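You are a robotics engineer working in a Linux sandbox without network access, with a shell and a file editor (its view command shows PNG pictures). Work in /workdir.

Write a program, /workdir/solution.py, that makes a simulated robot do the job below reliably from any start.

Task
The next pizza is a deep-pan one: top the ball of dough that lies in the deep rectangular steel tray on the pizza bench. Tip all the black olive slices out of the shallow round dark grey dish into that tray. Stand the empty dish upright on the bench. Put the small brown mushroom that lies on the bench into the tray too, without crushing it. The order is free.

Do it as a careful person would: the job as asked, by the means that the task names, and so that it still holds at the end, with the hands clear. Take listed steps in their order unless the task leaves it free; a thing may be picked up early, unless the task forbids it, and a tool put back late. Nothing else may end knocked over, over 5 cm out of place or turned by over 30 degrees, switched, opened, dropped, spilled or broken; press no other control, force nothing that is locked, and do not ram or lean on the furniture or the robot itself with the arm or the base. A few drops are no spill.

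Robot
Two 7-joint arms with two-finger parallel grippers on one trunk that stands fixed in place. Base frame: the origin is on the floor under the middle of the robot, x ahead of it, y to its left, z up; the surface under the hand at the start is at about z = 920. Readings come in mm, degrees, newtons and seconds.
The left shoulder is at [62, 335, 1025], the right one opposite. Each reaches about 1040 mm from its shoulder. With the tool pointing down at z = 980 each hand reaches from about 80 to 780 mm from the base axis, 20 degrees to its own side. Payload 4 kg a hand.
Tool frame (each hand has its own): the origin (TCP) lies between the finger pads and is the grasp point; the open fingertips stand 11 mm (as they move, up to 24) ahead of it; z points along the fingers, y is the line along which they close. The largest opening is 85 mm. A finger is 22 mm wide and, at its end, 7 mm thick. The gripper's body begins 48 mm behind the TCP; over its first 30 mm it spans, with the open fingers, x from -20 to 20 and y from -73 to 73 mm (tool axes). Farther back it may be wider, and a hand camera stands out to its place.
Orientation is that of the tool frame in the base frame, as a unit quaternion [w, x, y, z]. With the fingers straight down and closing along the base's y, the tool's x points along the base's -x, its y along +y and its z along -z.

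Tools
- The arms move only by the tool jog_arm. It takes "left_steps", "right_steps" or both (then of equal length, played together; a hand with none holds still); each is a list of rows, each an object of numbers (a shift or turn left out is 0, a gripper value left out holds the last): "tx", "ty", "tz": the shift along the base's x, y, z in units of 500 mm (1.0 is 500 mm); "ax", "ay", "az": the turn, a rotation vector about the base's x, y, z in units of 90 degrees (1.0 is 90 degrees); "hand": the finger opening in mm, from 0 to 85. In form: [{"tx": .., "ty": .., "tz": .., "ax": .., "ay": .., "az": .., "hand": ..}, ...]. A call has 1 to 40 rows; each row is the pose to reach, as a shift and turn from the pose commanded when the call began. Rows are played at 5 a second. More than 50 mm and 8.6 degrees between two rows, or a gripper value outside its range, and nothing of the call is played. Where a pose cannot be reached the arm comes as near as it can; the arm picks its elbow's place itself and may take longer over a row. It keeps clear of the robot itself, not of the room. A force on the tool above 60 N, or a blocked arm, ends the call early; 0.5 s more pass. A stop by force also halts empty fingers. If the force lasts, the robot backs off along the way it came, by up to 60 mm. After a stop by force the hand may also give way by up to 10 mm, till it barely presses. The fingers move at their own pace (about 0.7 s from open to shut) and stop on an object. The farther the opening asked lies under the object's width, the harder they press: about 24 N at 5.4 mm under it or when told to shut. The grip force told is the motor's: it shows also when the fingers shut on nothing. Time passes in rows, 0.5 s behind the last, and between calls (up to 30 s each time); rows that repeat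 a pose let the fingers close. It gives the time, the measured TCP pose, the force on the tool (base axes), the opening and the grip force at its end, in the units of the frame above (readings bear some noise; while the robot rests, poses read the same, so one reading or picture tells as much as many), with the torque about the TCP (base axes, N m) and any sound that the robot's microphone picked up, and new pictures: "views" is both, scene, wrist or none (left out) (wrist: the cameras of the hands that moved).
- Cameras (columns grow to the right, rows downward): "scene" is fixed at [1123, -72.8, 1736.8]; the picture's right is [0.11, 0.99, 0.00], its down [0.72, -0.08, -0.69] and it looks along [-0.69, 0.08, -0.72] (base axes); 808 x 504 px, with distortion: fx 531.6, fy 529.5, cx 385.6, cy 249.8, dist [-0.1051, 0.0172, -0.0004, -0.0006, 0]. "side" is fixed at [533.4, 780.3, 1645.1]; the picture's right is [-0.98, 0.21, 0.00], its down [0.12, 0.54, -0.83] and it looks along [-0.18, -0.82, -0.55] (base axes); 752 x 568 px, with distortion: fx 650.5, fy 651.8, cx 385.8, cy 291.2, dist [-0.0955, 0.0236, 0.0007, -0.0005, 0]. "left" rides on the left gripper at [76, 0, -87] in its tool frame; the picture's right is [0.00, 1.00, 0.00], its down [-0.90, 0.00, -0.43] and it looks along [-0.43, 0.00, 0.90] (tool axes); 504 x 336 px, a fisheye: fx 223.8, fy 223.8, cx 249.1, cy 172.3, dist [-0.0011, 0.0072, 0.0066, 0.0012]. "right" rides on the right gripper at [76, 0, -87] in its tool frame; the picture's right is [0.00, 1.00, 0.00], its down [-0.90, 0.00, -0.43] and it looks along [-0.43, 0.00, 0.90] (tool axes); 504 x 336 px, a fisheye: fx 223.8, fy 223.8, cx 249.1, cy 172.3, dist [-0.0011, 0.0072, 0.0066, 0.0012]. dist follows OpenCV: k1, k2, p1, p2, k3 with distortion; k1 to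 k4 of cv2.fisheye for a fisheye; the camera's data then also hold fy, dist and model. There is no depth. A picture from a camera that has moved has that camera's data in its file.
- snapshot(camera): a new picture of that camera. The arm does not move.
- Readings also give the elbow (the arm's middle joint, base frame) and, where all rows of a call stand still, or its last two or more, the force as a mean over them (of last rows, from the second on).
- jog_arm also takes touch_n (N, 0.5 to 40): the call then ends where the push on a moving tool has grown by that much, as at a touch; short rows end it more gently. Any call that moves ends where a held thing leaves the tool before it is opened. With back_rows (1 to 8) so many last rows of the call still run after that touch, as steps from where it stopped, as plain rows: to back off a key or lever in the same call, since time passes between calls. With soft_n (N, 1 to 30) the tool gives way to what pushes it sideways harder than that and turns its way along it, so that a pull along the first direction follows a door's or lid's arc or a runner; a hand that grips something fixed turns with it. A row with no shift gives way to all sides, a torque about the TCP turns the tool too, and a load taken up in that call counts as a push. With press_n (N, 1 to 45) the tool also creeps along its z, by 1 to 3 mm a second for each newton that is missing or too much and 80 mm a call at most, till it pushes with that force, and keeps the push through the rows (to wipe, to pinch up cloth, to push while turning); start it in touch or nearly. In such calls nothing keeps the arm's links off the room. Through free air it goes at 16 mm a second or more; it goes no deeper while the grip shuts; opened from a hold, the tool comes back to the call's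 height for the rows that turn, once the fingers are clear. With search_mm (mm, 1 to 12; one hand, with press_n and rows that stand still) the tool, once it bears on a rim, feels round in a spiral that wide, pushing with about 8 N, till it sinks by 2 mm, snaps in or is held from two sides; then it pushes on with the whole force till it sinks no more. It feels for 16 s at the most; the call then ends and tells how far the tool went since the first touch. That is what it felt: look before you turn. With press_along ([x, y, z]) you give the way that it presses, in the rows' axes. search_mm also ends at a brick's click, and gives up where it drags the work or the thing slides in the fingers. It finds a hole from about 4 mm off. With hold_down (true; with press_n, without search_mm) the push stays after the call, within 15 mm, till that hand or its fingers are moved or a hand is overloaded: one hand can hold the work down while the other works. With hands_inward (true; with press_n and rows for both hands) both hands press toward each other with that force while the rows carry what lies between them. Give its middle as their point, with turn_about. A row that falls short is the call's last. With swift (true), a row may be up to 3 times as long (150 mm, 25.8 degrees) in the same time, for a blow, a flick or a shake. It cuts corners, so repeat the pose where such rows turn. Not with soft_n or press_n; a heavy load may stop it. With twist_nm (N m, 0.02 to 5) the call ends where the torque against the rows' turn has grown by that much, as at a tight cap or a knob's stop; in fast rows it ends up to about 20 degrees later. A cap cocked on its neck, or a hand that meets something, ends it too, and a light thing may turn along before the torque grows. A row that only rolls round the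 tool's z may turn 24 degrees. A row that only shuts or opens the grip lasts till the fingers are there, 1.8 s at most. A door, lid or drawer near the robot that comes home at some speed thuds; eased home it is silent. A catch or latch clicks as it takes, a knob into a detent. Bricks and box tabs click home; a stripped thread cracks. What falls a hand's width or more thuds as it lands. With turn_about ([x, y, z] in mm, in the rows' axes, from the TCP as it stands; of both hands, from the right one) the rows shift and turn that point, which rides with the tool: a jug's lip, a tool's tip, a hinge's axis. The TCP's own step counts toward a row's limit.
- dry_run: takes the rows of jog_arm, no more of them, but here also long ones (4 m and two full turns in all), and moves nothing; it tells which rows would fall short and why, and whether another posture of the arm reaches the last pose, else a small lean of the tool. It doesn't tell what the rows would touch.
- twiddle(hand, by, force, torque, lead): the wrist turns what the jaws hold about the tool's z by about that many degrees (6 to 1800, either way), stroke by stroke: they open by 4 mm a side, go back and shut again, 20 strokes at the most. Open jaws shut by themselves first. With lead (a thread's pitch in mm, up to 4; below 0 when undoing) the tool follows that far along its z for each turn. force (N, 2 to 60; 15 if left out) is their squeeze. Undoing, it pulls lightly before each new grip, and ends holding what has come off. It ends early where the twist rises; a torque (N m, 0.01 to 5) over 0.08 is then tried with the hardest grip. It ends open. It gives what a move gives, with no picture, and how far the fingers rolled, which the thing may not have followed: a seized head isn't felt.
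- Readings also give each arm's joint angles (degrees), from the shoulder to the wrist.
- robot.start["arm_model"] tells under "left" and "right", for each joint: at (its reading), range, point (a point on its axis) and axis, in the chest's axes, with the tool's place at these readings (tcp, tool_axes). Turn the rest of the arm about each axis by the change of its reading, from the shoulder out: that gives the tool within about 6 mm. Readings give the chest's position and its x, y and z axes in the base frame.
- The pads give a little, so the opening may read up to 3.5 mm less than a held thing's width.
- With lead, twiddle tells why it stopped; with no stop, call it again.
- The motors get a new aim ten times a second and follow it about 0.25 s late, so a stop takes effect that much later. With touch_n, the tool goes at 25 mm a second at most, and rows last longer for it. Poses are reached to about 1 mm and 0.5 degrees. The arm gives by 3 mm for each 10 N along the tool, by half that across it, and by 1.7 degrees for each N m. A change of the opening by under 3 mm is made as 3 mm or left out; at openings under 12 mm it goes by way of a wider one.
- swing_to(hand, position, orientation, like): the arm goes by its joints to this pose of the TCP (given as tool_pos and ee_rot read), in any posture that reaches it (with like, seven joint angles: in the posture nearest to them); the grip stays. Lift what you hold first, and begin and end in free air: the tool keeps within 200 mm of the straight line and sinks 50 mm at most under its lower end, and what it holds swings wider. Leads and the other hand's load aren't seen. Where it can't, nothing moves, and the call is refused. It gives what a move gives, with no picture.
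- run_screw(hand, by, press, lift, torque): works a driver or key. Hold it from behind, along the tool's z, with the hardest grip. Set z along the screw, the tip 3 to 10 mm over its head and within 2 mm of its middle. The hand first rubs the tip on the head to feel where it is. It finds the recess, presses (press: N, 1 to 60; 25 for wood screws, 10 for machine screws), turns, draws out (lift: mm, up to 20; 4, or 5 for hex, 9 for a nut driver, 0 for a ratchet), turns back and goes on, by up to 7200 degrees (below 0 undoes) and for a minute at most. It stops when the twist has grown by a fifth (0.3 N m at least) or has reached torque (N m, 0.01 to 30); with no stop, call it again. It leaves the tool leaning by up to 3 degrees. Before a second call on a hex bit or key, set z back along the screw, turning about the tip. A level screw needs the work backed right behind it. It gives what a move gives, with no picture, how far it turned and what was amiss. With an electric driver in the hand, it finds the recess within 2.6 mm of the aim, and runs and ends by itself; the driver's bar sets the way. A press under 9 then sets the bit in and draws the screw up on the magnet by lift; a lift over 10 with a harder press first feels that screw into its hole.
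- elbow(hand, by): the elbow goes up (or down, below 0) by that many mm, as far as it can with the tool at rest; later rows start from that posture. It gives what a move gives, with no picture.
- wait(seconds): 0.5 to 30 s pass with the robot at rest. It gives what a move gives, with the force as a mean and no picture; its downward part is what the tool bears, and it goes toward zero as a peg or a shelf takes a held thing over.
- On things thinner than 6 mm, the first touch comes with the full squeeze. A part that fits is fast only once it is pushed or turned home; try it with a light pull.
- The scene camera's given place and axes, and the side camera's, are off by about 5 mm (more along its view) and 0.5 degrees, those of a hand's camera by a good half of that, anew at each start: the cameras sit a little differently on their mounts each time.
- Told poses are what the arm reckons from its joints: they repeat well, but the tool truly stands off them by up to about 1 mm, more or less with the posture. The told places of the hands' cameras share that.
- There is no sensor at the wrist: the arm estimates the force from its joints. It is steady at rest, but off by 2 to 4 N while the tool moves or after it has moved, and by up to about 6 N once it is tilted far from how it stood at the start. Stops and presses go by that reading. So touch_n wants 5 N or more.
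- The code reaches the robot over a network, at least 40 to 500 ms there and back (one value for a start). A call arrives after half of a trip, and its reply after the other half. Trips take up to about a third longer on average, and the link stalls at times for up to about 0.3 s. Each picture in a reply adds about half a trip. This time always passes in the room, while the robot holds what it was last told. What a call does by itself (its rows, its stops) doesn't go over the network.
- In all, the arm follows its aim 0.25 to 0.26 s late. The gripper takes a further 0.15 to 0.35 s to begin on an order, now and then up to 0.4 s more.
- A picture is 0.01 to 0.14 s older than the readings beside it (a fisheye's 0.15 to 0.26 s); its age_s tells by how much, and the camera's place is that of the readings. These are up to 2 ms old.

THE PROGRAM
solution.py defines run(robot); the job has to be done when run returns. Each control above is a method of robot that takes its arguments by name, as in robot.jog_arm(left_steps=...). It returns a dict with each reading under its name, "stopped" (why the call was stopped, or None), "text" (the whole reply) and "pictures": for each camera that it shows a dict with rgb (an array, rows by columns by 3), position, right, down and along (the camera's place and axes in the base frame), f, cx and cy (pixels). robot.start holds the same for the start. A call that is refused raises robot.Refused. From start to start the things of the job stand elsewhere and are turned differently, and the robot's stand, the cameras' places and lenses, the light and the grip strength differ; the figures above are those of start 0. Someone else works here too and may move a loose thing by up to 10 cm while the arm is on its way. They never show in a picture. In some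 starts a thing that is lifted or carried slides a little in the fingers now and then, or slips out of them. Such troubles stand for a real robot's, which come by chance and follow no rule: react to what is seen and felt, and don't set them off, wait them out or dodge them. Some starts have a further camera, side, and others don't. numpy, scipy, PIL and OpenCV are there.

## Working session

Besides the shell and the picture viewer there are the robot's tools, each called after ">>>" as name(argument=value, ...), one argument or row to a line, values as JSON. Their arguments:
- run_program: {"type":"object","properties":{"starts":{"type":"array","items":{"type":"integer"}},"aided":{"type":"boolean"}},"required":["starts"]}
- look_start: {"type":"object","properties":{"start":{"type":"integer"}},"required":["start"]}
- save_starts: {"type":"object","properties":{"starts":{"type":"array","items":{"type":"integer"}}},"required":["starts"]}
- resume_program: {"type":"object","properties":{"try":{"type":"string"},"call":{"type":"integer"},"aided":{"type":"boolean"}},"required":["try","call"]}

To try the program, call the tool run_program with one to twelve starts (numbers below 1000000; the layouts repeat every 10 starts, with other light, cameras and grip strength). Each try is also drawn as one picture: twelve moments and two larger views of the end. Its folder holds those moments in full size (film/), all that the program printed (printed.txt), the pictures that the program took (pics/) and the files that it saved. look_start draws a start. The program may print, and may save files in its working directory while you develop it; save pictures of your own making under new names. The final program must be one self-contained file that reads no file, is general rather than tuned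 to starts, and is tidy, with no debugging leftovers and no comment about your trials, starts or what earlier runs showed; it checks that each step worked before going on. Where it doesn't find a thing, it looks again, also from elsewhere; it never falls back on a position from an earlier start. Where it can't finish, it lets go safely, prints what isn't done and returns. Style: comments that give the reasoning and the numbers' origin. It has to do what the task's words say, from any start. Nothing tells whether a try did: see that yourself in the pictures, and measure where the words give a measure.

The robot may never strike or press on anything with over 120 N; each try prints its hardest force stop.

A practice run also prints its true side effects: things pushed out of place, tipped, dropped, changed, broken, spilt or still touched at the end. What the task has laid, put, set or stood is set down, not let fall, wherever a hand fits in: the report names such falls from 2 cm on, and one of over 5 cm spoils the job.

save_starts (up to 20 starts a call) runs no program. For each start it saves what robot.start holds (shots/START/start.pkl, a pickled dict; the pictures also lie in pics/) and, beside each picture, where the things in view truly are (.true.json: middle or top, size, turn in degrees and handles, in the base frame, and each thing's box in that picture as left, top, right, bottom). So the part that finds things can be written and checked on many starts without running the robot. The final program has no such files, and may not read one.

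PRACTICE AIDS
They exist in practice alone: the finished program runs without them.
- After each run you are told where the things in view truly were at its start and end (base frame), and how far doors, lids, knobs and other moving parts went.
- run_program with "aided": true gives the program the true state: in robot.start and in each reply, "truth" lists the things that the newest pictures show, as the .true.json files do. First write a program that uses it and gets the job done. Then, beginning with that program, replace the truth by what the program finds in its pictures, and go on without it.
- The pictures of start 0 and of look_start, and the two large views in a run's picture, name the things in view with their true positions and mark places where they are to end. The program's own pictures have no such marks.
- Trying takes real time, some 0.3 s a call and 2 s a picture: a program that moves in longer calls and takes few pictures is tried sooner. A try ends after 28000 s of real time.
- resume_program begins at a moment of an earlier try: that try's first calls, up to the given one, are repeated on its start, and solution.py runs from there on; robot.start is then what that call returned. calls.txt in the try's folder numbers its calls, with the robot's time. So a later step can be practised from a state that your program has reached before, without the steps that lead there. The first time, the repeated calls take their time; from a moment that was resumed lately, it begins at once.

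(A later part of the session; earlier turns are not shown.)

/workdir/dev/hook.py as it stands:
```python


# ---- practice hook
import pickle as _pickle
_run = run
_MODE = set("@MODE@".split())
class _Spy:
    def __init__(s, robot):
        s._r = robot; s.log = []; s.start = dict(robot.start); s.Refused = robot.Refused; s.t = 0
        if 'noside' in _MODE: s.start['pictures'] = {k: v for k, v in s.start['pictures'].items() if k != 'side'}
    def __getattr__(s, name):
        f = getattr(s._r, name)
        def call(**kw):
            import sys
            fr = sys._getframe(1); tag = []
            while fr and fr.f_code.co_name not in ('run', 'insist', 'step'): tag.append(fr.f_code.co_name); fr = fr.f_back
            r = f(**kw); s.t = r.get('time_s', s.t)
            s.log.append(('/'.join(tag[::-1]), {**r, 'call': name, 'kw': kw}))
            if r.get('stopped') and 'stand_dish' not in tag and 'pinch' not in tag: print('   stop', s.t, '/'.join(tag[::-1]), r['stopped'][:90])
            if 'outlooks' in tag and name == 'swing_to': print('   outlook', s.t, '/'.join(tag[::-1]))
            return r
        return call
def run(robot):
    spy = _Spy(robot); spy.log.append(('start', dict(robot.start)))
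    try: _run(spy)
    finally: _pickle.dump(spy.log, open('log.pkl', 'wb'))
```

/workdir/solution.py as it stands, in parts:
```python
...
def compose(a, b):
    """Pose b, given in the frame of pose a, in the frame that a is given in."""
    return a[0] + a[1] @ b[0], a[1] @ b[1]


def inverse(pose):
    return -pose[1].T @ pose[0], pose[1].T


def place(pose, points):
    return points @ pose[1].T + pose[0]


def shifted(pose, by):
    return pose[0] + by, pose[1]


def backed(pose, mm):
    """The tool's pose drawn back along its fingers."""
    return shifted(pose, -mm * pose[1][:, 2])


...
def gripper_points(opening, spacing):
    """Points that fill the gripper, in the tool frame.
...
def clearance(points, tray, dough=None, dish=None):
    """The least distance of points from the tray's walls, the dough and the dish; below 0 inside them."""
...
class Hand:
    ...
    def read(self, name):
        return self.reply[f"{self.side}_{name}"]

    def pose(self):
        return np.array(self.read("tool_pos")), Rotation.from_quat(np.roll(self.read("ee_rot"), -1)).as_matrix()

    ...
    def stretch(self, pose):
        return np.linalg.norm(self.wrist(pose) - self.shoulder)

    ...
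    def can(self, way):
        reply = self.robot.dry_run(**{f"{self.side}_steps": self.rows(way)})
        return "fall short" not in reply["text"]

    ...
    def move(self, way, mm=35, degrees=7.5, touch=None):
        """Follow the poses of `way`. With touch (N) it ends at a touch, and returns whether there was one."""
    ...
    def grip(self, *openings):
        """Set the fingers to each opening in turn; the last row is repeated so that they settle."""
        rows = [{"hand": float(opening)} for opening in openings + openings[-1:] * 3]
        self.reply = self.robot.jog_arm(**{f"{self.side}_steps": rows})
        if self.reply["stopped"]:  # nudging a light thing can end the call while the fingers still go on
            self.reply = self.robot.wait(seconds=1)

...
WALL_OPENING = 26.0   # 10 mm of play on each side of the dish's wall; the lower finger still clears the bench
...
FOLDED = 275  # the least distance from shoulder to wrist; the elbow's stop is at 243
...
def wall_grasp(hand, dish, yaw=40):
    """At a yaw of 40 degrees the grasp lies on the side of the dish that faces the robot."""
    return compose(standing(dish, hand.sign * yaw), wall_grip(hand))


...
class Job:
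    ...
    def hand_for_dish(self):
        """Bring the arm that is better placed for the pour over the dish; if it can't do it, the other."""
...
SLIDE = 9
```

View /workdir/v/a.png

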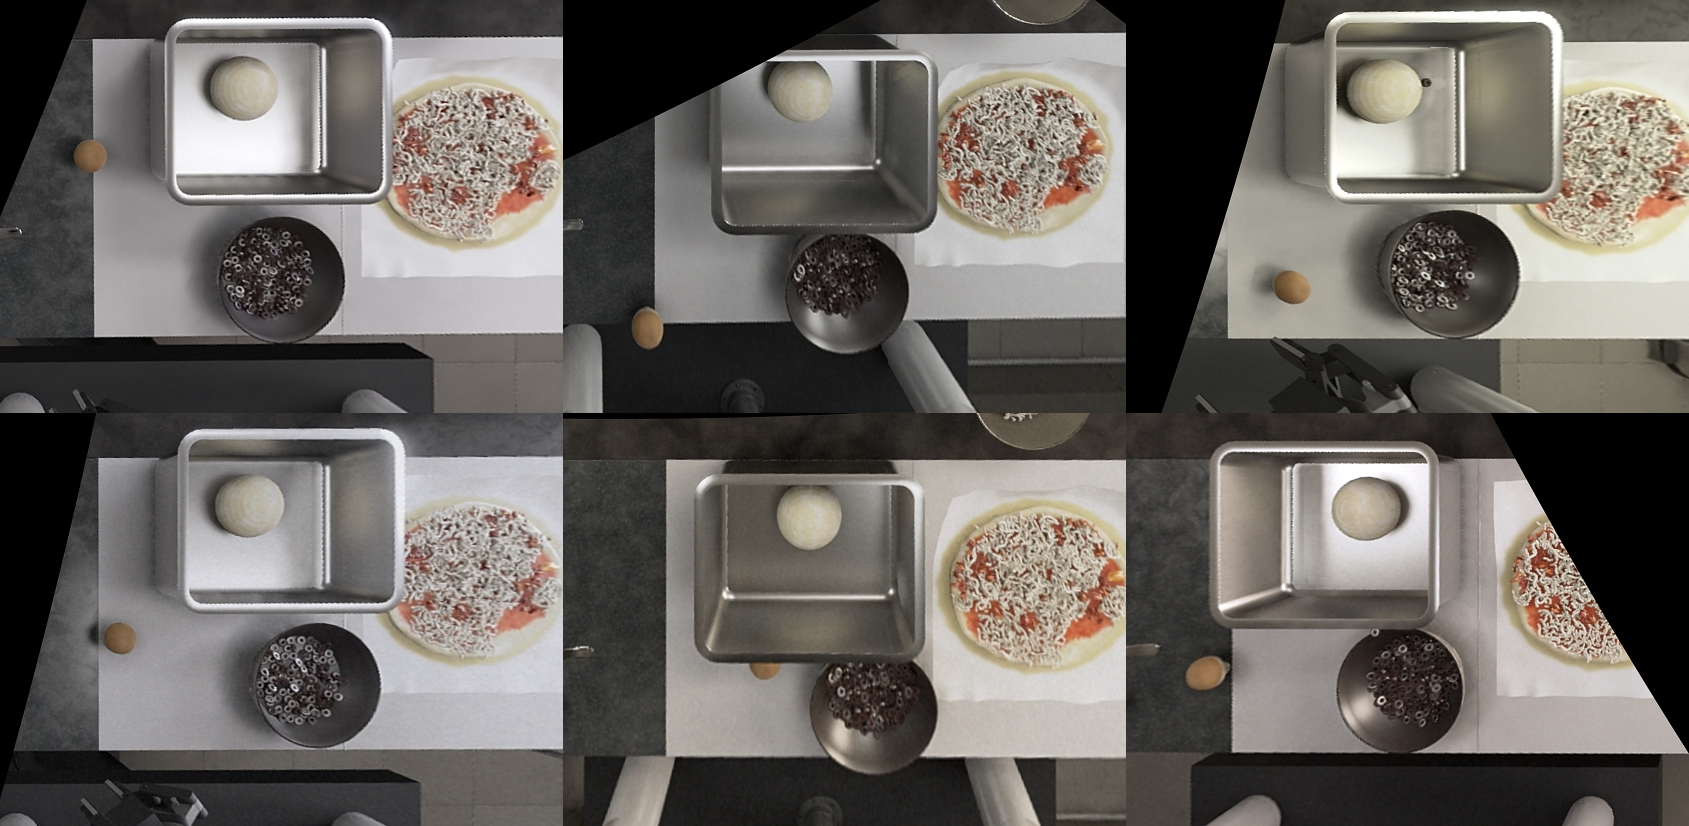

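```bash
cd /workdir; cat > dev/e5.py <<'EOF'

def run(robot):
    import pickle
    def things(r):
        t = r['truth']; return {x['name']: x for x in (t['things'] if isinstance(t, dict) else t)}
    job = Job(robot); T = things(robot.start)
    dish = np.array(T['stoneware dish']['centre'][:2]); tray = np.r_[T['dough tray']['centre'][:2], 90]
    job.at = {'dish': dish, 'tray': tray}
    hand = job.hand_for_dish(); hand.grip(WALL_OPENING)
    out = []; pics = []
    def look():
        robot.wait(seconds=0.5)
        r = robot.snapshot(camera=hand.side); s = robot.snapshot(camera='scene')
        return r['pictures'][hand.side], s['pictures']['scene'], np.array(things(r)['stoneware dish']['centre'])
    for yaw in (40, 58, 76, 94, 112, 22, 4, -14, -32):
        grasp = wall_grasp(hand, dish, yaw); up = shifted(backed(grasp, 51), 30 * Z)
        if hand.stretch(grasp) < FOLDED - 10 or clearance(place(grasp, gripper_points(WALL_OPENING, 12)), tray) < 10 or not hand.can([up, grasp]): continue
        side = BIAS * hand.sign * grasp[1][:, 1]
        hand.move([up, backed(grasp, 23)], mm=15); hand.grip(0); w1 = hand.read('width')
        hand.grip(SLIDE); w2 = hand.read('width'); f0 = np.array(hand.read('ft_force'))
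        t = hand.move([shifted(backed(grasp, 20), side), shifted(backed(grasp, -OVER), side), shifted(backed(grasp, BACK), side)], mm=5, touch=8)
        f = (np.array(hand.read('ft_force')) - f0) @ grasp[1]
        short = compose(inverse(hand.pose()), grasp)[0][2]
        a = look(); hand.grip(0); w3 = hand.read('width'); b = look(); pics.append((a, b))
        out.append(f"{w3} F{f[1]:.0f},{f[2]:.0f} d{np.linalg.norm(a[2] - b[2]):.0f}{' TOUCH %.1f' % short if t else ''}")
        dish = b[2][:2]
        hand.grip(9); hand.move([backed(hand.pose(), 51), up], mm=20); hand.grip(WALL_OPENING)
    print(hand.side, ' | '.join(out))
    pickle.dump(pics, open('pics.pkl', 'wb'))
EOF
(cat src/*.py dev/e5.py; echo "SLIDE, BIAS, OVER, BACK = 13, 0, 0, 0") > solution.py
```

```text
(no output)
```

>>> run_program(
  starts=[45,41,46,48],
  aided=true,
)

```text
start 45: the program ran to its end; ended at 151 s after 111 calls; force stops 0; side effects: none; picture: runs/037_start45/film.png
truly, at the start (base frame, mm): stoneware dish middle [400.0, -63.0, 943.0], turned 90.0 degrees; dough tray middle [660.0, 20.0, 970.0], turned 90.0 degrees; pizza bench top [677.0, -310.0, 920.0], turned 90.0 degrees; mushroom middle [481.0, 229.0, 942.0], turned 111.0 degrees
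truly, at the end (base frame, mm): stoneware dish middle [416.0, -63.0, 943.0], turned 94.0 degrees; dough tray middle [660.0, 20.0, 970.0], turned 90.0 degrees; pizza bench top [677.0, -310.0, 920.0], turned 90.0 degrees; mushroom middle [481.0, 229.0, 942.0], turned 111.0 degrees; dough ball middle [690.0, 20.0, 944.0]; baking paper middle [565.0, -353.0, 924.0], its own corners [[732.0, -515.0, 971.0], [733.0, -197.0, 970.0], [388.0, -178.0, 920.0], [388.0, -526.0, 921.0]], 100% lying open; pizza middle [568.0, -348.0, 923.0]; pepper strip middle [591.0, -465.0, 929.0]
truly, parts that move: top bench unit drawer slides from 0 (shut) to 475 (open) mm: 0 at the start, 0 to 0 on the way, 0 at the end; second bench unit drawer slides from 0 (shut) to 475 (open) mm: 0 at the start, 0 to 0 on the way, 0 at the end
left 4.8 F0,-1 d0 | 5.1 F1,-1 d0 | 5.1 F-1,1 d0 | 6.1 F1,0 d0 | 6.1 F0,-2 d0 | 6.4 F0,-0 d1 | 6.1 F1,1 d0

start 41: the program ran to its end; ended at 133 s after 97 calls; force stops 0; side effects: none; picture: runs/037_start41/film.png
truly, at the start (base frame, mm): stoneware dish middle [350.0, -113.0, 943.0], turned 90.0 degrees; dough tray middle [610.0, -30.0, 970.0], turned 90.0 degrees; pizza bench top [627.0, -360.0, 920.0], turned 90.0 degrees; mushroom middle [337.0, 120.0, 942.0], turned 158.0 degrees; dough ball middle [640.0, -30.0, 944.0]
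truly, at the end (base frame, mm): stoneware dish middle [363.0, -109.0, 943.0], turned 100.0 degrees; dough tray middle [610.0, -30.0, 970.0], turned 90.0 degrees; pizza bench top [627.0, -360.0, 920.0], turned 90.0 degrees; mushroom middle [337.0, 120.0, 942.0], turned 158.0 degrees; pizza middle [518.0, -398.0, 923.0]; baking paper middle [515.0, -403.0, 924.0], its own corners [[682.0, -565.0, 971.0], [683.0, -247.0, 970.0], [338.0, -228.0, 920.0], [338.0, -576.0, 921.0]], 100% lying open; sauce ladle middle [315.0, 460.0, 950.0], turned 98.0 degrees; serving spoon middle [405.0, 450.0, 931.0], turned 93.0 degrees; kitchen scale tare button middle [499.0, 420.0, 939.0], slid to -0.0 (shut 0.0, open 2.0); top bench unit drawer middle [478.0, -340.0, 744.0], slid to 0.0 (shut 0.0, open 475.0); dough ball middle [640.0, -30.0, 944.0]; pepper strip middle [541.0, -515.0, 929.0]; kitchen scale middle [585.0, 475.0, 929.0], turned -90.0 degrees
truly, parts that move: kitchen scale tare button slides from 0 (shut) to 2 (open) mm: -0 at the start, -0 to -0 on the way, -0 at the end; top bench unit drawer slides from 0 (shut) to 475 (open) mm: 0 at the start, 0 to 0 on the way, 0 at the end
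right 4.8 F0,1 d1 | 5.2 F2,-1 d0 | 5.2 F0,-1 d0 | 5.2 F0,1 d0 | 5.2 F1,-2 d0 | 5.6 F3,1 d1

start 46: the program ran to its end; ended at 185 s after 125 calls; force stops 0; side effects: none; picture: runs/037_start46/film.png
truly, at the start (base frame, mm): stoneware dish middle [350.0, -63.0, 943.0], turned 90.0 degrees; dough tray middle [610.0, 20.0, 970.0], turned 90.0 degrees; pizza bench top [627.0, -310.0, 920.0], turned 90.0 degrees; mushroom middle [420.0, 89.0, 942.0], turned -61.0 degrees; pizza middle [518.0, -348.0, 923.0]; baking paper middle [515.0, -353.0, 924.0], its own corners [[682.0, -515.0, 971.0], [683.0, -197.0, 970.0], [338.0, -178.0, 920.0], [338.0, -526.0, 921.0]], 100% lying open
truly, at the end (base frame, mm): stoneware dish middle [363.0, -76.0, 943.0], turned 82.0 degrees; dough tray middle [610.0, 20.0, 970.0], turned 90.0 degrees; pizza bench top [627.0, -310.0, 920.0], turned 90.0 degrees; mushroom middle [420.0, 89.0, 942.0], turned -61.0 degrees; dough ball middle [640.0, 20.0, 944.0]; baking paper middle [515.0, -353.0, 924.0], its own corners [[682.0, -515.0, 971.0], [683.0, -197.0, 970.0], [338.0, -178.0, 920.0], [338.0, -526.0, 921.0]], 100% lying open; pizza middle [518.0, -348.0, 923.0]; pepper strip middle [541.0, -465.0, 929.0]
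truly, parts that move: top bench unit drawer slides from 0 (shut) to 475 (open) mm: 0 at the start, 0 to 0 on the way, 0 at the end; second bench unit drawer slides from 0 (shut) to 475 (open) mm: 0 at the start, 0 to 0 on the way, 0 at the end
left 4.9 F1,-2 d0 | 4.9 F0,-1 d0 | 5.2 F0,-1 d1 | 5.2 F1,-1 d1 | 6.3 F1,1 d1 | 6.3 F1,-2 d0 | 6.3 F2,-4 d0 | 5.9 F0,-1 d0

start 48: the program ran to its end; ended at 183 s after 139 calls; force stops 0; side effects: none; picture: runs/037_start48/film.png
truly, at the start (base frame, mm): stoneware dish middle [400.0, -113.0, 943.0], turned 90.0 degrees; dough tray middle [660.0, -30.0, 970.0], turned 90.0 degrees; pizza bench top [677.0, -360.0, 920.0], turned 90.0 degrees; mushroom middle [434.0, 214.0, 942.0], turned -161.0 degrees
truly, at the end (base frame, mm): stoneware dish middle [416.0, -100.0, 943.0], turned 102.0 degrees; dough tray middle [660.0, -30.0, 970.0], turned 90.0 degrees; pizza bench top [677.0, -360.0, 920.0], turned 90.0 degrees; mushroom middle [434.0, 214.0, 942.0], turned -161.0 degrees; pizza middle [568.0, -398.0, 923.0]; baking paper middle [565.0, -403.0, 924.0], its own corners [[732.0, -565.0, 971.0], [733.0, -246.0, 970.0], [388.0, -228.0, 920.0], [388.0, -576.0, 921.0]], 100% lying open; sauce ladle middle [365.0, 460.0, 950.0], turned 98.0 degrees; serving spoon middle [455.0, 450.0, 931.0], turned 93.0 degrees; kitchen scale tare button middle [549.0, 420.0, 939.0], slid to -0.0 (shut 0.0, open 2.0); top bench unit drawer middle [528.0, -340.0, 744.0], slid to 0.0 (shut 0.0, open 475.0); dough ball middle [690.0, -30.0, 944.0]; pepper strip middle [591.0, -514.0, 929.0]; kitchen scale middle [635.0, 475.0, 929.0], turned -90.0 degrees
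truly, parts that move: kitchen scale tare button slides from 0 (shut) to 2 (open) mm: -0 at the start, -0 to -0 on the way, -0 at the end; top bench unit drawer slides from 0 (shut) to 475 (open) mm: 0 at the start, 0 to 0 on the way, 0 at the end; second bench unit drawer slides from 0 (shut) to 475 (open) mm: 0 at the start, 0 to 0 on the way, 0 at the end
right 4.8 F1,1 d1 | 5.2 F0,0 d0 | 5.7 F0,3 d0 | 5.2 F1,-1 d0 | 5.7 F-0,-2 d0 | 6.3 F2,-1 d0 | 6.3 F-2,1 d0 | 6.3 F0,-0 d0 | 5.7 F3,-1 d0
```

```bash
cd /workdir; ls; ls dev; ls runs | tail -20; cat dev/e5.py; cat dev/build.sh; wc -l src/*
```

```text
dev
pics
runs
shots
solution.py
src
start0
v
build.sh
crop.py
e1.py
e2.py
e3.py
e4.py
e5.py
e6.py
e7.py
hand.py
hook.py
k2.py
k3.py
k4.py
kin.py
lib.py
load.py
mont.py
ov.py
rect.py
show.py
show3.py
src_v2
src_v3
t1.py
t10.py
t11.py
t12.py
t13.py
t14.py
t15.py
t16.py
t17.py
t18.py
t19.py
t2.py
t20.py
t21.py
t22.py
t23.py
t24.py
t25.py
t26.py
t27.py
t28.py
t29.py
t3.py
t30.py
t31.py
t32.py
t33.py
t34.py
t35.py
t36.py
t37.py
t4.py
t5.py
t6.py
t7.py
t8.py
t9.py
x1.py
x2.py
033_start42
033_start43
033_start44
033_start45
033_start46
033_start47
033_start48
033_start49
034_start45
035_start45
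036_start24
036_start40
036_start41
036_start45
036_start46
036_start48
037_start41
037_start45
037_start46
037_start48

def run(robot):
    import pickle
    def things(r):
        t = r['truth']; return {x['name']: x for x in (t['things'] if isinstance(t, dict) else t)}
    job = Job(robot); T = things(robot.start)
    dish = np.array(T['stoneware dish']['centre'][:2]); tray = np.r_[T['dough tray']['centre'][:2], 90]
    job.at = {'dish': dish, 'tray': tray}
    hand = job.hand_for_dish(); hand.grip(WALL_OPENING)
    out = []; pics = []
    def look():
        robot.wait(seconds=0.5)
        r = robot.snapshot(camera=hand.side); s = robot.snapshot(camera='scene')
        return r['pictures'][hand.side], s['pictures']['scene'], np.array(things(r)['stoneware dish']['centre'])
    for yaw in (40, 58, 76, 94, 112, 22, 4, -14, -32):
        grasp = wall_grasp(hand, dish, yaw); up = shifted(backed(grasp, 51), 30 * Z)
        if hand.stretch(grasp) < FOLDED - 10 or clearance(place(grasp, gripper_points(WALL_OPENING, 12)), tray) < 10 or not hand.can([up, grasp]): continue
        side = BIAS * hand.sign * grasp[1][:, 1]
        hand.move([up, backed(grasp, 23)], mm=15); hand.grip(0); w1 = hand.read('width')
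        hand.grip(SLIDE); w2 = hand.read('width'); f0 = np.array(hand.read('ft_force'))
        t = hand.move([shifted(backed(grasp, 20), side), shifted(backed(grasp, -OVER), side), shifted(backed(grasp, BACK), side)], mm=5, touch=8)
        f = (np.array(hand.read('ft_force')) - f0) @ grasp[1]
        short = compose(inverse(hand.pose()), grasp)[0][2]
        a = look(); hand.grip(0); w3 = hand.read('width'); b = look(); pics.append((a, b))
        out.append(f"{w3} F{f[1]:.0f},{f[2]:.0f} d{np.linalg.norm(a[2] - b[2]):.0f}{' TOUCH %.1f' % short if t else ''}")
        dish = b[2][:2]
        hand.grip(9); hand.move([backed(hand.pose(), 51), up], mm=20); hand.grip(WALL_OPENING)
    print(hand.side, ' | '.join(out))
    pickle.dump(pics, open('pics.pkl', 'wb'))
#!/bin/bash
cd /workdir; cat src/*.py > solution.py
if [ "$1" = hook ]; then sed "s/@MODE@/$2/" dev/hook.py >> solution.py; if [ -n "$3" ]; then cat dev/$3 >> solution.py; fi; fi
python3 -c "import ast;ast.parse(open('/workdir/solution.py').read())"; wc -l solution.py
  167 src/a_head.py
  105 src/b_vision.py
  148 src/c_find.py
  157 src/d_hand.py
  109 src/e_plan.py
  361 src/f_job.py
 1047 total
```

```bash
cd /workdir; cat src/a_head.py src/f_job.py
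```

```text
"""Top the deep-pan pizza: mushroom and olive slices into the tray, the empty dish back on the bench.

The mushroom goes first, so that it is set down on a clear floor and no finger presses on olives.
The dish is then pinched by its wall, tipped with its lip just inside the tray and stood back.
Things may be moved, or slide in the fingers, at any time: so every approach goes in short
stages with a new look after each, and what is held is measured again before it is relied on.

Units are mm, degrees and newtons. A pose is a pair (place, rotation matrix) in the base frame.
"""
import contextlib
import itertools

import cv2
import numpy as np
from scipy import fft, ndimage
from scipy.spatial.transform import Rotation

X, Y, Z = np.eye(3)
DOWN = np.diag([-1.0, 1.0, -1.0])  # fingers straight down, closing along the base's y

CAMERA = np.array([76.0, 0.0, -87.0])  # a hand's camera in its tool frame

# The things' sizes, measured in close pictures; heights count from the bench top.
BENCH_Z = 920.0         # given with the task
DISH_RADIUS = 95.5      # outer edge of the rim
DISH_HEIGHT = 45.0
DISH_FOOT = 68.0        # radius of the flat bottom
WALL_LEAN = 29.0        # of the dish's wall from the vertical, from the three figures above
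TRAY_HALF = np.array([162.5, 132.5])  # outer edge of the flange: a GN 1/2 pan, 325 x 265
TRAY_CORNER = 35.0      # radius of that edge's corners
TRAY_FLANGE = 14.0
TRAY_DRAFT = 12.0       # the walls stand this much farther in at the floor than at the top
TRAY_HEIGHT = 100.0
TRAY_FLOOR = 4.0
DOUGH_RADIUS = 50.0
DOUGH_HEIGHT = 50.0
CAP_RADIUS = 25.0       # of the mushroom
CAP_LEVEL = 31.0        # height of the middle of its brown top
TRAY_Z = BENCH_Z + TRAY_HEIGHT
RIM_Z = BENCH_Z + DISH_HEIGHT
MOVED_BY = 130.0        # the task's 100 mm that a thing may be moved by, and room for error


class Trouble(Exception):
    """A step could not be done or did not work."""


# ---------------------------------------------------------------- geometry

def turn(axis, degrees):
    return Rotation.from_rotvec(np.radians(degrees) * axis / np.linalg.norm(axis)).as_matrix()


def compose(a, b):
    """Pose b, given in the frame of pose a, in the frame that a is given in."""
    return a[0] + a[1] @ b[0], a[1] @ b[1]


def inverse(pose):
    return -pose[1].T @ pose[0], pose[1].T


def place(pose, points):
    return points @ pose[1].T + pose[0]


def shifted(pose, by):
    return pose[0] + by, pose[1]


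def backed(pose, mm):
    """The tool's pose drawn back along its fingers."""
    return shifted(pose, -mm * pose[1][:, 2])


def apart(a, b):
    return float(np.linalg.norm(np.subtract(a[:2], b[:2])))


def tilt_of(axis):
    """The angle of a unit vector from the vertical."""
    return float(np.degrees(np.arccos(np.clip(axis[2], -1, 1))))


def bearing(way):
    return np.degrees(np.arctan2(way[1], way[0]))


def circle(radius, count=72):
    """Points and outward normals of a level circle round the origin."""
    angle = np.linspace(0, 2 * np.pi, count, endpoint=False)
    normal = np.c_[np.cos(angle), np.sin(angle), np.zeros(count)]
    return radius * normal, normal


def flange():
    """Points and outward normals along both edges of the tray's flange, in the tray's frame."""
    core = np.r_[TRAY_HALF - TRAY_CORNER, 0]
    feet, normals = [], []
    for axis, side in itertools.product((0, 1), (-1, 1)):
        normal, along = side * np.eye(3)[axis], np.eye(3)[1 - axis]
        for step in np.linspace(-1, 1, int(core[1 - axis] / 2)):
            feet.append((normal + step * along) * core)
            normals.append(normal)
    for normal in circle(1, 36)[1] @ turn(Z, 5).T:
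        feet.append(np.sign(normal) * core)
        normals.append(normal)
    feet, normals = np.array(feet), np.array(normals)
    return (np.vstack([feet + TRAY_CORNER * normals, feet + (TRAY_CORNER - TRAY_FLANGE) * normals]),
            np.vstack([normals, normals]))


def standing(middle, yaw=0.0):
    """The pose of the dish on the bench; its frame lies in the middle of its rim."""
    return np.array([middle[0], middle[1], RIM_Z]), turn(Z, yaw)


def tray_pose(tray):
    """The frame in the middle of the tray's opening; a tray is (x, y, yaw of its long side)."""
    return np.array([tray[0], tray[1], TRAY_Z]), turn(Z, tray[2])


def gripper_points(opening, spacing):
    """Points that fill the gripper, in the tool frame.

    The fingers' and the body's figures are the task's; the rest was read off pictures of the hand."""
    half = opening / 2
    tip = 24 - 13 * (opening / 85) ** 2  # the fingertips swing forward as they shut
    knuckle = 58 + 15 * opening / 85
    # One half of the hand as blocks, each from a front face to a rear face: (x from, x to, y from, y to, z).
    blocks = [((-11, 11, half, half + 7, tip), (-11, 11, half, half + 14, tip - 38)),
              ((-14, 14, half, half + 20, tip - 38), (-20, 20, 0.7 * half, knuckle, -48)),
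              ((-20, 20, 0.7 * half, knuckle, -48), (-20, 20, 0, knuckle, -62)),
              ((-20, 20, 0, knuckle, -62), (-20, 20, 0, knuckle, -78)),
              ((-38, 38, 0, knuckle, -78), (-38, 75, 0, 45, -165)),
              ((-60, 95, 0, 22, -78), (-60, 95, 0, 22, -130))]

    def spread(a, b):
        return np.linspace(a, b, 2 + int(np.abs(np.subtract(a, b)).max() / spacing))

    points = np.vstack([np.stack(np.meshgrid(spread(x0, x1), spread(y0, y1), z), axis=-1).reshape(-1, 3)
                        for block in blocks for x0, x1, y0, y1, z in spread(*block)])
    return np.vstack([points, points * [1, -1, 1]])


def outside(*gaps):
    """The distance from a body, given the distances from each of the faces that bound it."""
    gaps = np.array(gaps)
    return np.linalg.norm(np.maximum(gaps, 0), axis=0) + np.minimum(gaps.max(axis=0), 0)


def beside_tray(points, tray):
    """How far outside the tray's flange points lie, seen from above."""
    offsets = np.abs(place(inverse(tray_pose(tray)), points)[:, :2])
    return outside(*(offsets - TRAY_HALF + TRAY_CORNER).T) - TRAY_CORNER


def clearance(points, tray, dough=None, dish=None):
    """The least distance of points from the tray's walls, the dough and the dish; below 0 inside them."""
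    x, y, z = place(inverse(tray_pose(tray)), points).T
    edge = beside_tray(points, tray)
    gaps = [outside(np.maximum(edge, TRAY_DRAFT * z / TRAY_HEIGHT - TRAY_FLANGE - edge), z)]
    if dough is not None:
        gaps.append(outside(np.hypot(x - dough[0], y - dough[1]) - DOUGH_RADIUS, z + TRAY_HEIGHT - DOUGH_HEIGHT))
    if dish is not None:
        gaps.append(outside(np.linalg.norm(points[:, :2] - dish, axis=1) - DISH_RADIUS, points[:, 2] - RIM_Z))
    return float(np.min(gaps))


# ---------------------------------------------------------------- the job

FINDERS = {"tray": find_tray, "dish": find_dish, "mushroom": find_mushroom}
FREE_FINGERS = 0.2  # the grip force that fingers may read when they touch nothing
ON_WALL = 8.5       # the widest opening on the dish's bare, curved wall; each mm more is 2 degrees of sag


class Job:
    def __init__(self, robot):
        self.robot = robot
        self.left, self.right = self.hands = Hand(robot, "left"), Hand(robot, "right")
        self.fixed = {name: np.zeros(3) for name in robot.start["pictures"] if name not in ("left", "right")}
        self.at = {}       # where each thing was last seen
        self.dough = None  # in the tray's frame
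        self.held = None   # the dish's pose in the frame of the tool that holds it
        self.bare = None   # where the mushroom lay, so that nothing else does

    # -------- looking

    def views(self):
        """New pictures from the fixed cameras and from the hands that are over the bench."""
        return ([View(self.robot.snapshot(camera=name)["pictures"][name], offset)
                 for name, offset in self.fixed.items()] + [hand.view() for hand in self.hands if not hand.parked])

    def outlooks(self):
        """The present pictures, and then more, with an empty hand over other parts of the bench."""
        yield self.views()
        for (x, y), hand in itertools.product(((430, 200), (560, 300), (360, 420)), self.hands):
            if not hand.still_holds:
                hand.swing(hand.downward((x, y * hand.sign, 1180), 30))
                yield self.views()
                hand.park()

    def search(self, name):
        """Find a thing again: first round its last place, then anywhere, then from elsewhere."""
        for views in self.outlooks():
            for near in [self.at[name], None] if name in self.at else [None]:
                found = FINDERS[name](views, near)
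                if found is not None:
                    self.at[name] = found
                    return views
        raise Trouble(f"the {name} can't be found")

    def survey(self):
        """Find tray and dough, and line the fixed cameras up with the more exact ones on the hands."""
        views = self.search("tray")
        for name, view in zip(self.fixed, views):
            alone = find_tray([view], self.at["tray"])
            if alone is not None and apart(alone, self.at["tray"]) < 30:
                self.fixed[name][:2] = (self.at["tray"] - alone)[:2]
        for name in ("dish", "mushroom"):
            found = FINDERS[name](views)
            if found is not None:
                self.at[name] = found
        for views in itertools.chain([views], self.outlooks()):
            self.dough = find_dough(views, self.at["tray"])
            if self.dough is not None:
                return
        raise Trouble("no dough is seen in the tray")

    def where(self, name):
        if name not in self.at:
            self.search(name)
        return self.at[name]

    def clear_the_way(self, hand):
        (self.left if hand is self.right else self.right).park()

    def close_in(self, hand, name, plan, look):
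        """Go through the poses that plan() gives, looking at the thing from each and following it.

        The last pose is held till a look confirms the one before. If the thing turns out to have
        been moved, the hand rises, it is searched for and the plan is made anew."""
        for _ in range(4):
            self.clear_the_way(hand)
            first = self.at[name]
            stages = plan()
            hand.rise()
            for count, stage in enumerate(stages + stages[-1:] * 2, 1):
                before = self.at[name]
                hand.move(hand.route(shifted(stage, np.r_[(before - first)[:2], 0])), mm=30)
                seen = look(before)
                if seen is None or apart(seen, before) > 13:  # thrice the cameras' usual error
                    break
                self.at[name] = seen
                if count >= len(stages) and apart(seen, before) < 5:
                    return shifted(stage, np.r_[(seen - first)[:2], 0])
            hand.rise()
            self.search(name)
        raise Trouble(f"the {name} is never where it was just seen")

    def let_go(self, hand, put_back, opening):
        """Open the fingers, but not in the air: what they still hold is put back, or else lowered where it is."""
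        for set_down in (put_back, hand.lower):
            try:
                if hand.holds():
                    set_down()
                break
            except (Trouble, self.robot.Refused) as trouble:
                print("Setting down broke off:", trouble)
        hand.still_holds = None
        hand.grip(opening)

    # -------- the mushroom

    def move_mushroom(self):
        hand = self.left if self.where("mushroom")[1] > self.at["tray"][1] - 100 else self.right
        hand.grip(PINCH_OPENING)

        def plan():
            grasp = plan_pinch(hand, self.at["mushroom"], self.at["tray"], self.at.get("dish"))
            return [hand.within_reach(backed(grasp, mm)) for mm in (150, 100, 65, 35)]

        def look(near):
            return find_mushroom([hand.view()], near, within=40)

        def put_back():
            if hand.gap(grasp) > 80:
                hand.rise()
                hand.move(hand.route(hand.within_reach(shifted(grasp, (SAFE_Z - PINCH_Z) * Z))))
            hand.move([grasp], mm=5, touch=8)

        grasp = backed(self.close_in(hand, "mushroom", plan, look), -35)
        if self.bare is None:
            self.bare = grasp[0][:2]
        try:
            if hand.move([grasp], mm=5, touch=8):
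                raise Trouble("the hand met something on its way down to the mushroom")
            seen = look(self.at["mushroom"])
            if seen is None or apart(seen, self.at["mushroom"]) > 13:
                raise Trouble("the mushroom was moved at the last moment")
            self.pinch(hand)
            self.lay_mushroom(hand, grasp)
        finally:
            self.let_go(hand, put_back, 2 * CAP_RADIUS + 14)
            self.at["mushroom"] = hand.pose()[0][:2]
            hand.move([hand.within_reach(backed(hand.pose(), 40))], mm=20)
            hand.rise(SAFE_Z + 30)

    @staticmethod
    def pinch(hand):
        """Shut on the cap just till it is felt: 0.5 N carry it, and it dents from 7 N on.

        From a millimetre under a thing's width the jaws may press with 20 N, so the opening goes
        down by a quarter of that a time. They can't make such small steps, so each begins from wider."""
        for opening in np.arange(2 * CAP_RADIUS, 38, -0.25):  # lying on its side it is 44 mm wide
            hand.grip(opening + 5, opening)
            if hand.read("finger_force") > FREE_FINGERS and hand.squeeze() >= 0.5:
                return
        raise Trouble("the fingers found no mushroom")

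    def lay_mushroom(self, hand, grasp):
        depths = []

        def holds():
            depth = mushroom_in_hand(hand.view())
            depths.extend([] if depth is None else [depth])
            return depth is not None or hand.squeeze() > FREE_FINGERS

        def slid():
            """How far it has slid toward the fingertips."""
            if not holds():
                raise Trouble("the mushroom is not in the fingers")
            return np.clip(depths[-1] - depths[0], 0, 15) if depths else 0

        def plan():
            spot = plan_spot(hand, self.at["tray"], self.dough, PINCH_Z)
            return [hand.within_reach(shifted(spot, mm * Z)) for mm in (165, 120, 80)]

        slid()
        hand.still_holds = holds
        for back in (18, 65):
            hand.move([hand.within_reach(backed(grasp, back))], mm=15)
            if slid() > 8:  # over half way to the tips: taking it anew is safer than carrying it on
                raise Trouble("the mushroom slides in the fingers")
        above = self.close_in(hand, "tray", plan, lambda near: find_tray(self.views(), near))
        height = PINCH_Z + TRAY_FLOOR + slid()
        if hand.move([hand.downward(np.r_[above[0][:2], height], hand.twist(above))], mm=5, touch=8):
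            raise Trouble("the hand met something in the tray")
        hand.still_holds = None

    def mushroom_is_in_tray(self):
        self.search("mushroom")
        spot = place(inverse(tray_pose(self.at["tray"])), np.r_[self.at["mushroom"], 0])
        return bool(np.all(np.abs(spot[:2]) < TRAY_HALF - TRAY_FLANGE))

    # -------- the dish

    def hand_for_dish(self):
        """Bring the arm that is better placed for the pour over the dish; if it can't do it, the other."""
        dish, tray = self.where("dish"), self.at["tray"]
        for hand in sorted(self.hands, key=lambda hand: -slack(hand, dish, tray)):
            self.clear_the_way(hand)
            with contextlib.suppress(self.robot.Refused):
                hand.swing(shifted(wall_grasp(hand, dish), 210 * Z), POURING_POSTURE)
                if plan_wall_grasp(hand, dish, tray):
                    return hand
        raise Trouble("neither arm can take the dish and tip it")

    def move_dish(self):
        hand = self.hand_for_dish()
        hand.grip(WALL_OPENING)
        off_the_rim = WALL_DEPTH + 11

        def plan():
            grasp = plan_wall_grasp(hand, self.at["dish"], self.at["tray"])
            if grasp is None:
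                raise Trouble(f"the {hand.side} arm can no longer take the dish")
            return [shifted(backed(grasp, off_the_rim), mm * Z) for mm in (110, 65, 30, 0)]

        grasp = backed(self.close_in(hand, "dish", plan, lambda near: dish_up_close(hand.view(), near)), -off_the_rim)
        home = compose(grasp, inverse(wall_grip(hand)))
        try:
            self.take_wall(hand, grasp)
            self.lift_dish(hand, home)
            self.pour(hand)
        finally:
            self.let_go(hand, lambda: self.stand_dish(hand, home), WALL_OPENING - 4)
            hand.move([backed(hand.pose(), off_the_rim)], mm=12)
            hand.rise(SAFE_Z + 30)

    def take_wall(self, hand, grasp):
        """First shut on the bare top of the wall, which centres the dish. Then slide down the wall
        nearly shut, which pushes the olives aside instead of pinching one."""
        for back, opening in ((WALL_DEPTH - 17, WALL_OPENING), (0, 13)):
            if hand.read("width") < opening - 3:
                hand.grip(opening)
            if hand.move([backed(grasp, back)], mm=5, touch=8):
                raise Trouble("a finger met something at the dish")
            hand.grip(0)
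            if not 2 < hand.read("width") < ON_WALL:
                raise Trouble(f"the fingers shut to {hand.read('width')} mm, so not on the dish's wall")
        # The dish's pose is known now, so what the camera makes of it is the camera's own error.
        self.held = inverse(wall_grip(hand))
        hand.camera_offset = np.zeros(3)
        view = hand.view()
        seen = fit_rim(view, self.held, np.c_[view.axes @ view.tool[1], np.zeros((3, 3))], (10, 10, 18))
        if seen is None:
            raise Trouble("the dish doesn't lie in the fingers as it should")
        hand.camera_offset = self.held[0] - seen[0]
        hand.still_holds = lambda: hand.read("width") > 1

    def measure_dish(self, hand):
        """Between flat pads the wall can slide out, pivot about their closing line, and rock a little."""
        if not hand.holds():
            raise Trouble("the dish slipped out of the fingers")
        view = hand.view()
        if hand.read("width") < ON_WALL:
            ways = np.array([[0, 0, 1, 0, 0, 0], [0, 0, 0, 0, 0.5, 0], [0, 0, 0, 1, 0, 0]])
            self.held = fit_rim(view, shifted(inverse(wall_grip(hand)), 10 * Z), ways, (14, 60, 8)) or self.held
        return view

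    def test_hold(self, hand):
        """A wall that has slid can pry the fingers apart; it is then better put back and taken anew."""
        if hand.read("width") >= ON_WALL:
            raise Trouble("the dish sags in the fingers")
        self.measure_dish(hand)

    def carry(self, hand, way, **how):
        """Move the dish through these poses of its own, however it lies in the fingers."""
        return hand.move([compose(pose, inverse(self.held)) for pose in way], **how)

    def tilt(self, hand):
        return tilt_of(compose(hand.pose(), self.held)[1][:, 2])

    def tip_to(self, hand, tilt, degrees, lift=0):
        tilts = np.linspace(max(self.tilt(hand), 20), tilt, 2 + int(abs(tilt - self.tilt(hand)) / 10))
        self.carry(hand, [tipped(hand, self.at["tray"], t, lift) for t in tilts], mm=22, degrees=degrees)

    def right_dish(self, hand):
        """Turn the dish back, higher than before, since it may hang lower in the fingers by now."""
        self.measure_dish(hand)
        self.tip_to(hand, 20, 6, lift=25)
        return self.measure_dish(hand)

    def clear_place(self, home):
        with contextlib.suppress(Trouble):  # better to go by the last sight of the tray than to keep the dish aloft
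            self.search("tray")
        return plan_stand(home, self.at["tray"], home[0][:2] if self.bare is None else self.bare)

    def lift_dish(self, hand, home):
        """Try the hold just off the bench, where a slip would spill nothing, and then go up."""
        clear = self.clear_place(home)
        self.carry(hand, [shifted(home, 4 * Z), shifted(clear, 15 * Z)], mm=8)
        self.test_hold(hand)
        self.carry(hand, [shifted(clear, CARRY * Z)], mm=20)

    def pour(self, hand):
        for stroke in (20, 32, 44):
            # The olives begin to run at about 60 degrees; before each stage dish and tray are looked at again.
            for tilt, degrees in ((20, 4), (55, 5), (FULL_TILT, 3)):
                self.test_hold(hand)
                self.search("tray")
                self.tip_to(hand, tilt, degrees)
            # A level shake throws off what hangs on the lip. A hard one turns the dish in the fingers,
            # so it begins gently; a slice that stayed slides back into view as the dish is righted.
            pose = compose(hand.pose(), self.held)
            self.carry(hand, [shifted(pose, stroke * np.cross(Z, pose[1][:, 1])), pose] * 3, mm=stroke + 2)
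            view = self.right_dish(hand)
            if not olives_in(view, compose(view.tool, self.held)):
                return

    def stand_dish(self, hand, home):
        """Stand the dish back where it stood, level, and feel it land."""
        if self.tilt(hand) > 40:
            self.right_dish(hand)
        if compose(hand.pose(), self.held)[0][2] > RIM_Z + 50:
            home = self.clear_place(home)
            for height in (CARRY, 80, 30):
                self.carry(hand, [shifted(home, height * Z)], mm=22, degrees=5)
                self.measure_dish(hand)
        # The camera tells its height to about 15 mm, so within that much of its old place it lands.
        self.carry(hand, [shifted(home, 15 * Z), shifted(home, -15 * Z)], mm=2.5, degrees=1.5, touch=6)
        self.at["dish"] = home[0][:2]

    def dish_is_empty(self):
        """Look into the dish from above; its rim is found only if it stands upright on the bench."""
        hand = next((hand for hand in self.hands if not hand.parked), self.right)

        def plan():  # with the camera about over the middle, the fingers hide nothing of it
            over = hand.downward(np.r_[self.at["dish"], SAFE_Z + 30], hand.twist(hand.pose()))
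            return [shifted(over, -50 * over[1][:, 0])]

        self.search("dish")
        self.close_in(hand, "dish", plan, lambda near: dish_up_close(hand.view(), near))
        return not olives_in(hand.view(), standing(self.at["dish"]))

    # -------- the whole

    def insist(self, action, is_done):
        """Do a step, look whether it is done, and repeat it if not."""
        for _ in range(4):
            try:
                action()
            except (Trouble, self.robot.Refused) as trouble:
                print("Broke off:", trouble)
            if is_done():
                return
        raise Trouble("four attempts failed")


def run(robot):
    def step(name, action, *arguments):
        try:
            action(*arguments)
        except (Trouble, robot.Refused) as trouble:
            print(f"NOT done: {name}: {trouble}")
            return False
        print("Done:", name)
        return True

    job = Job(robot)
    if step("finding the tray with the dough", job.survey):
        step("putting the mushroom into the tray", job.insist, job.move_mushroom, job.mushroom_is_in_tray)
        step("emptying the dish into the tray and standing it back", job.insist, job.move_dish, job.dish_is_empty)
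    else:
        print("NOT done: the mushroom and the olives; nothing was touched")
    for hand in job.hands:
        step(f"taking the {hand.side} hand away", hand.park)
```

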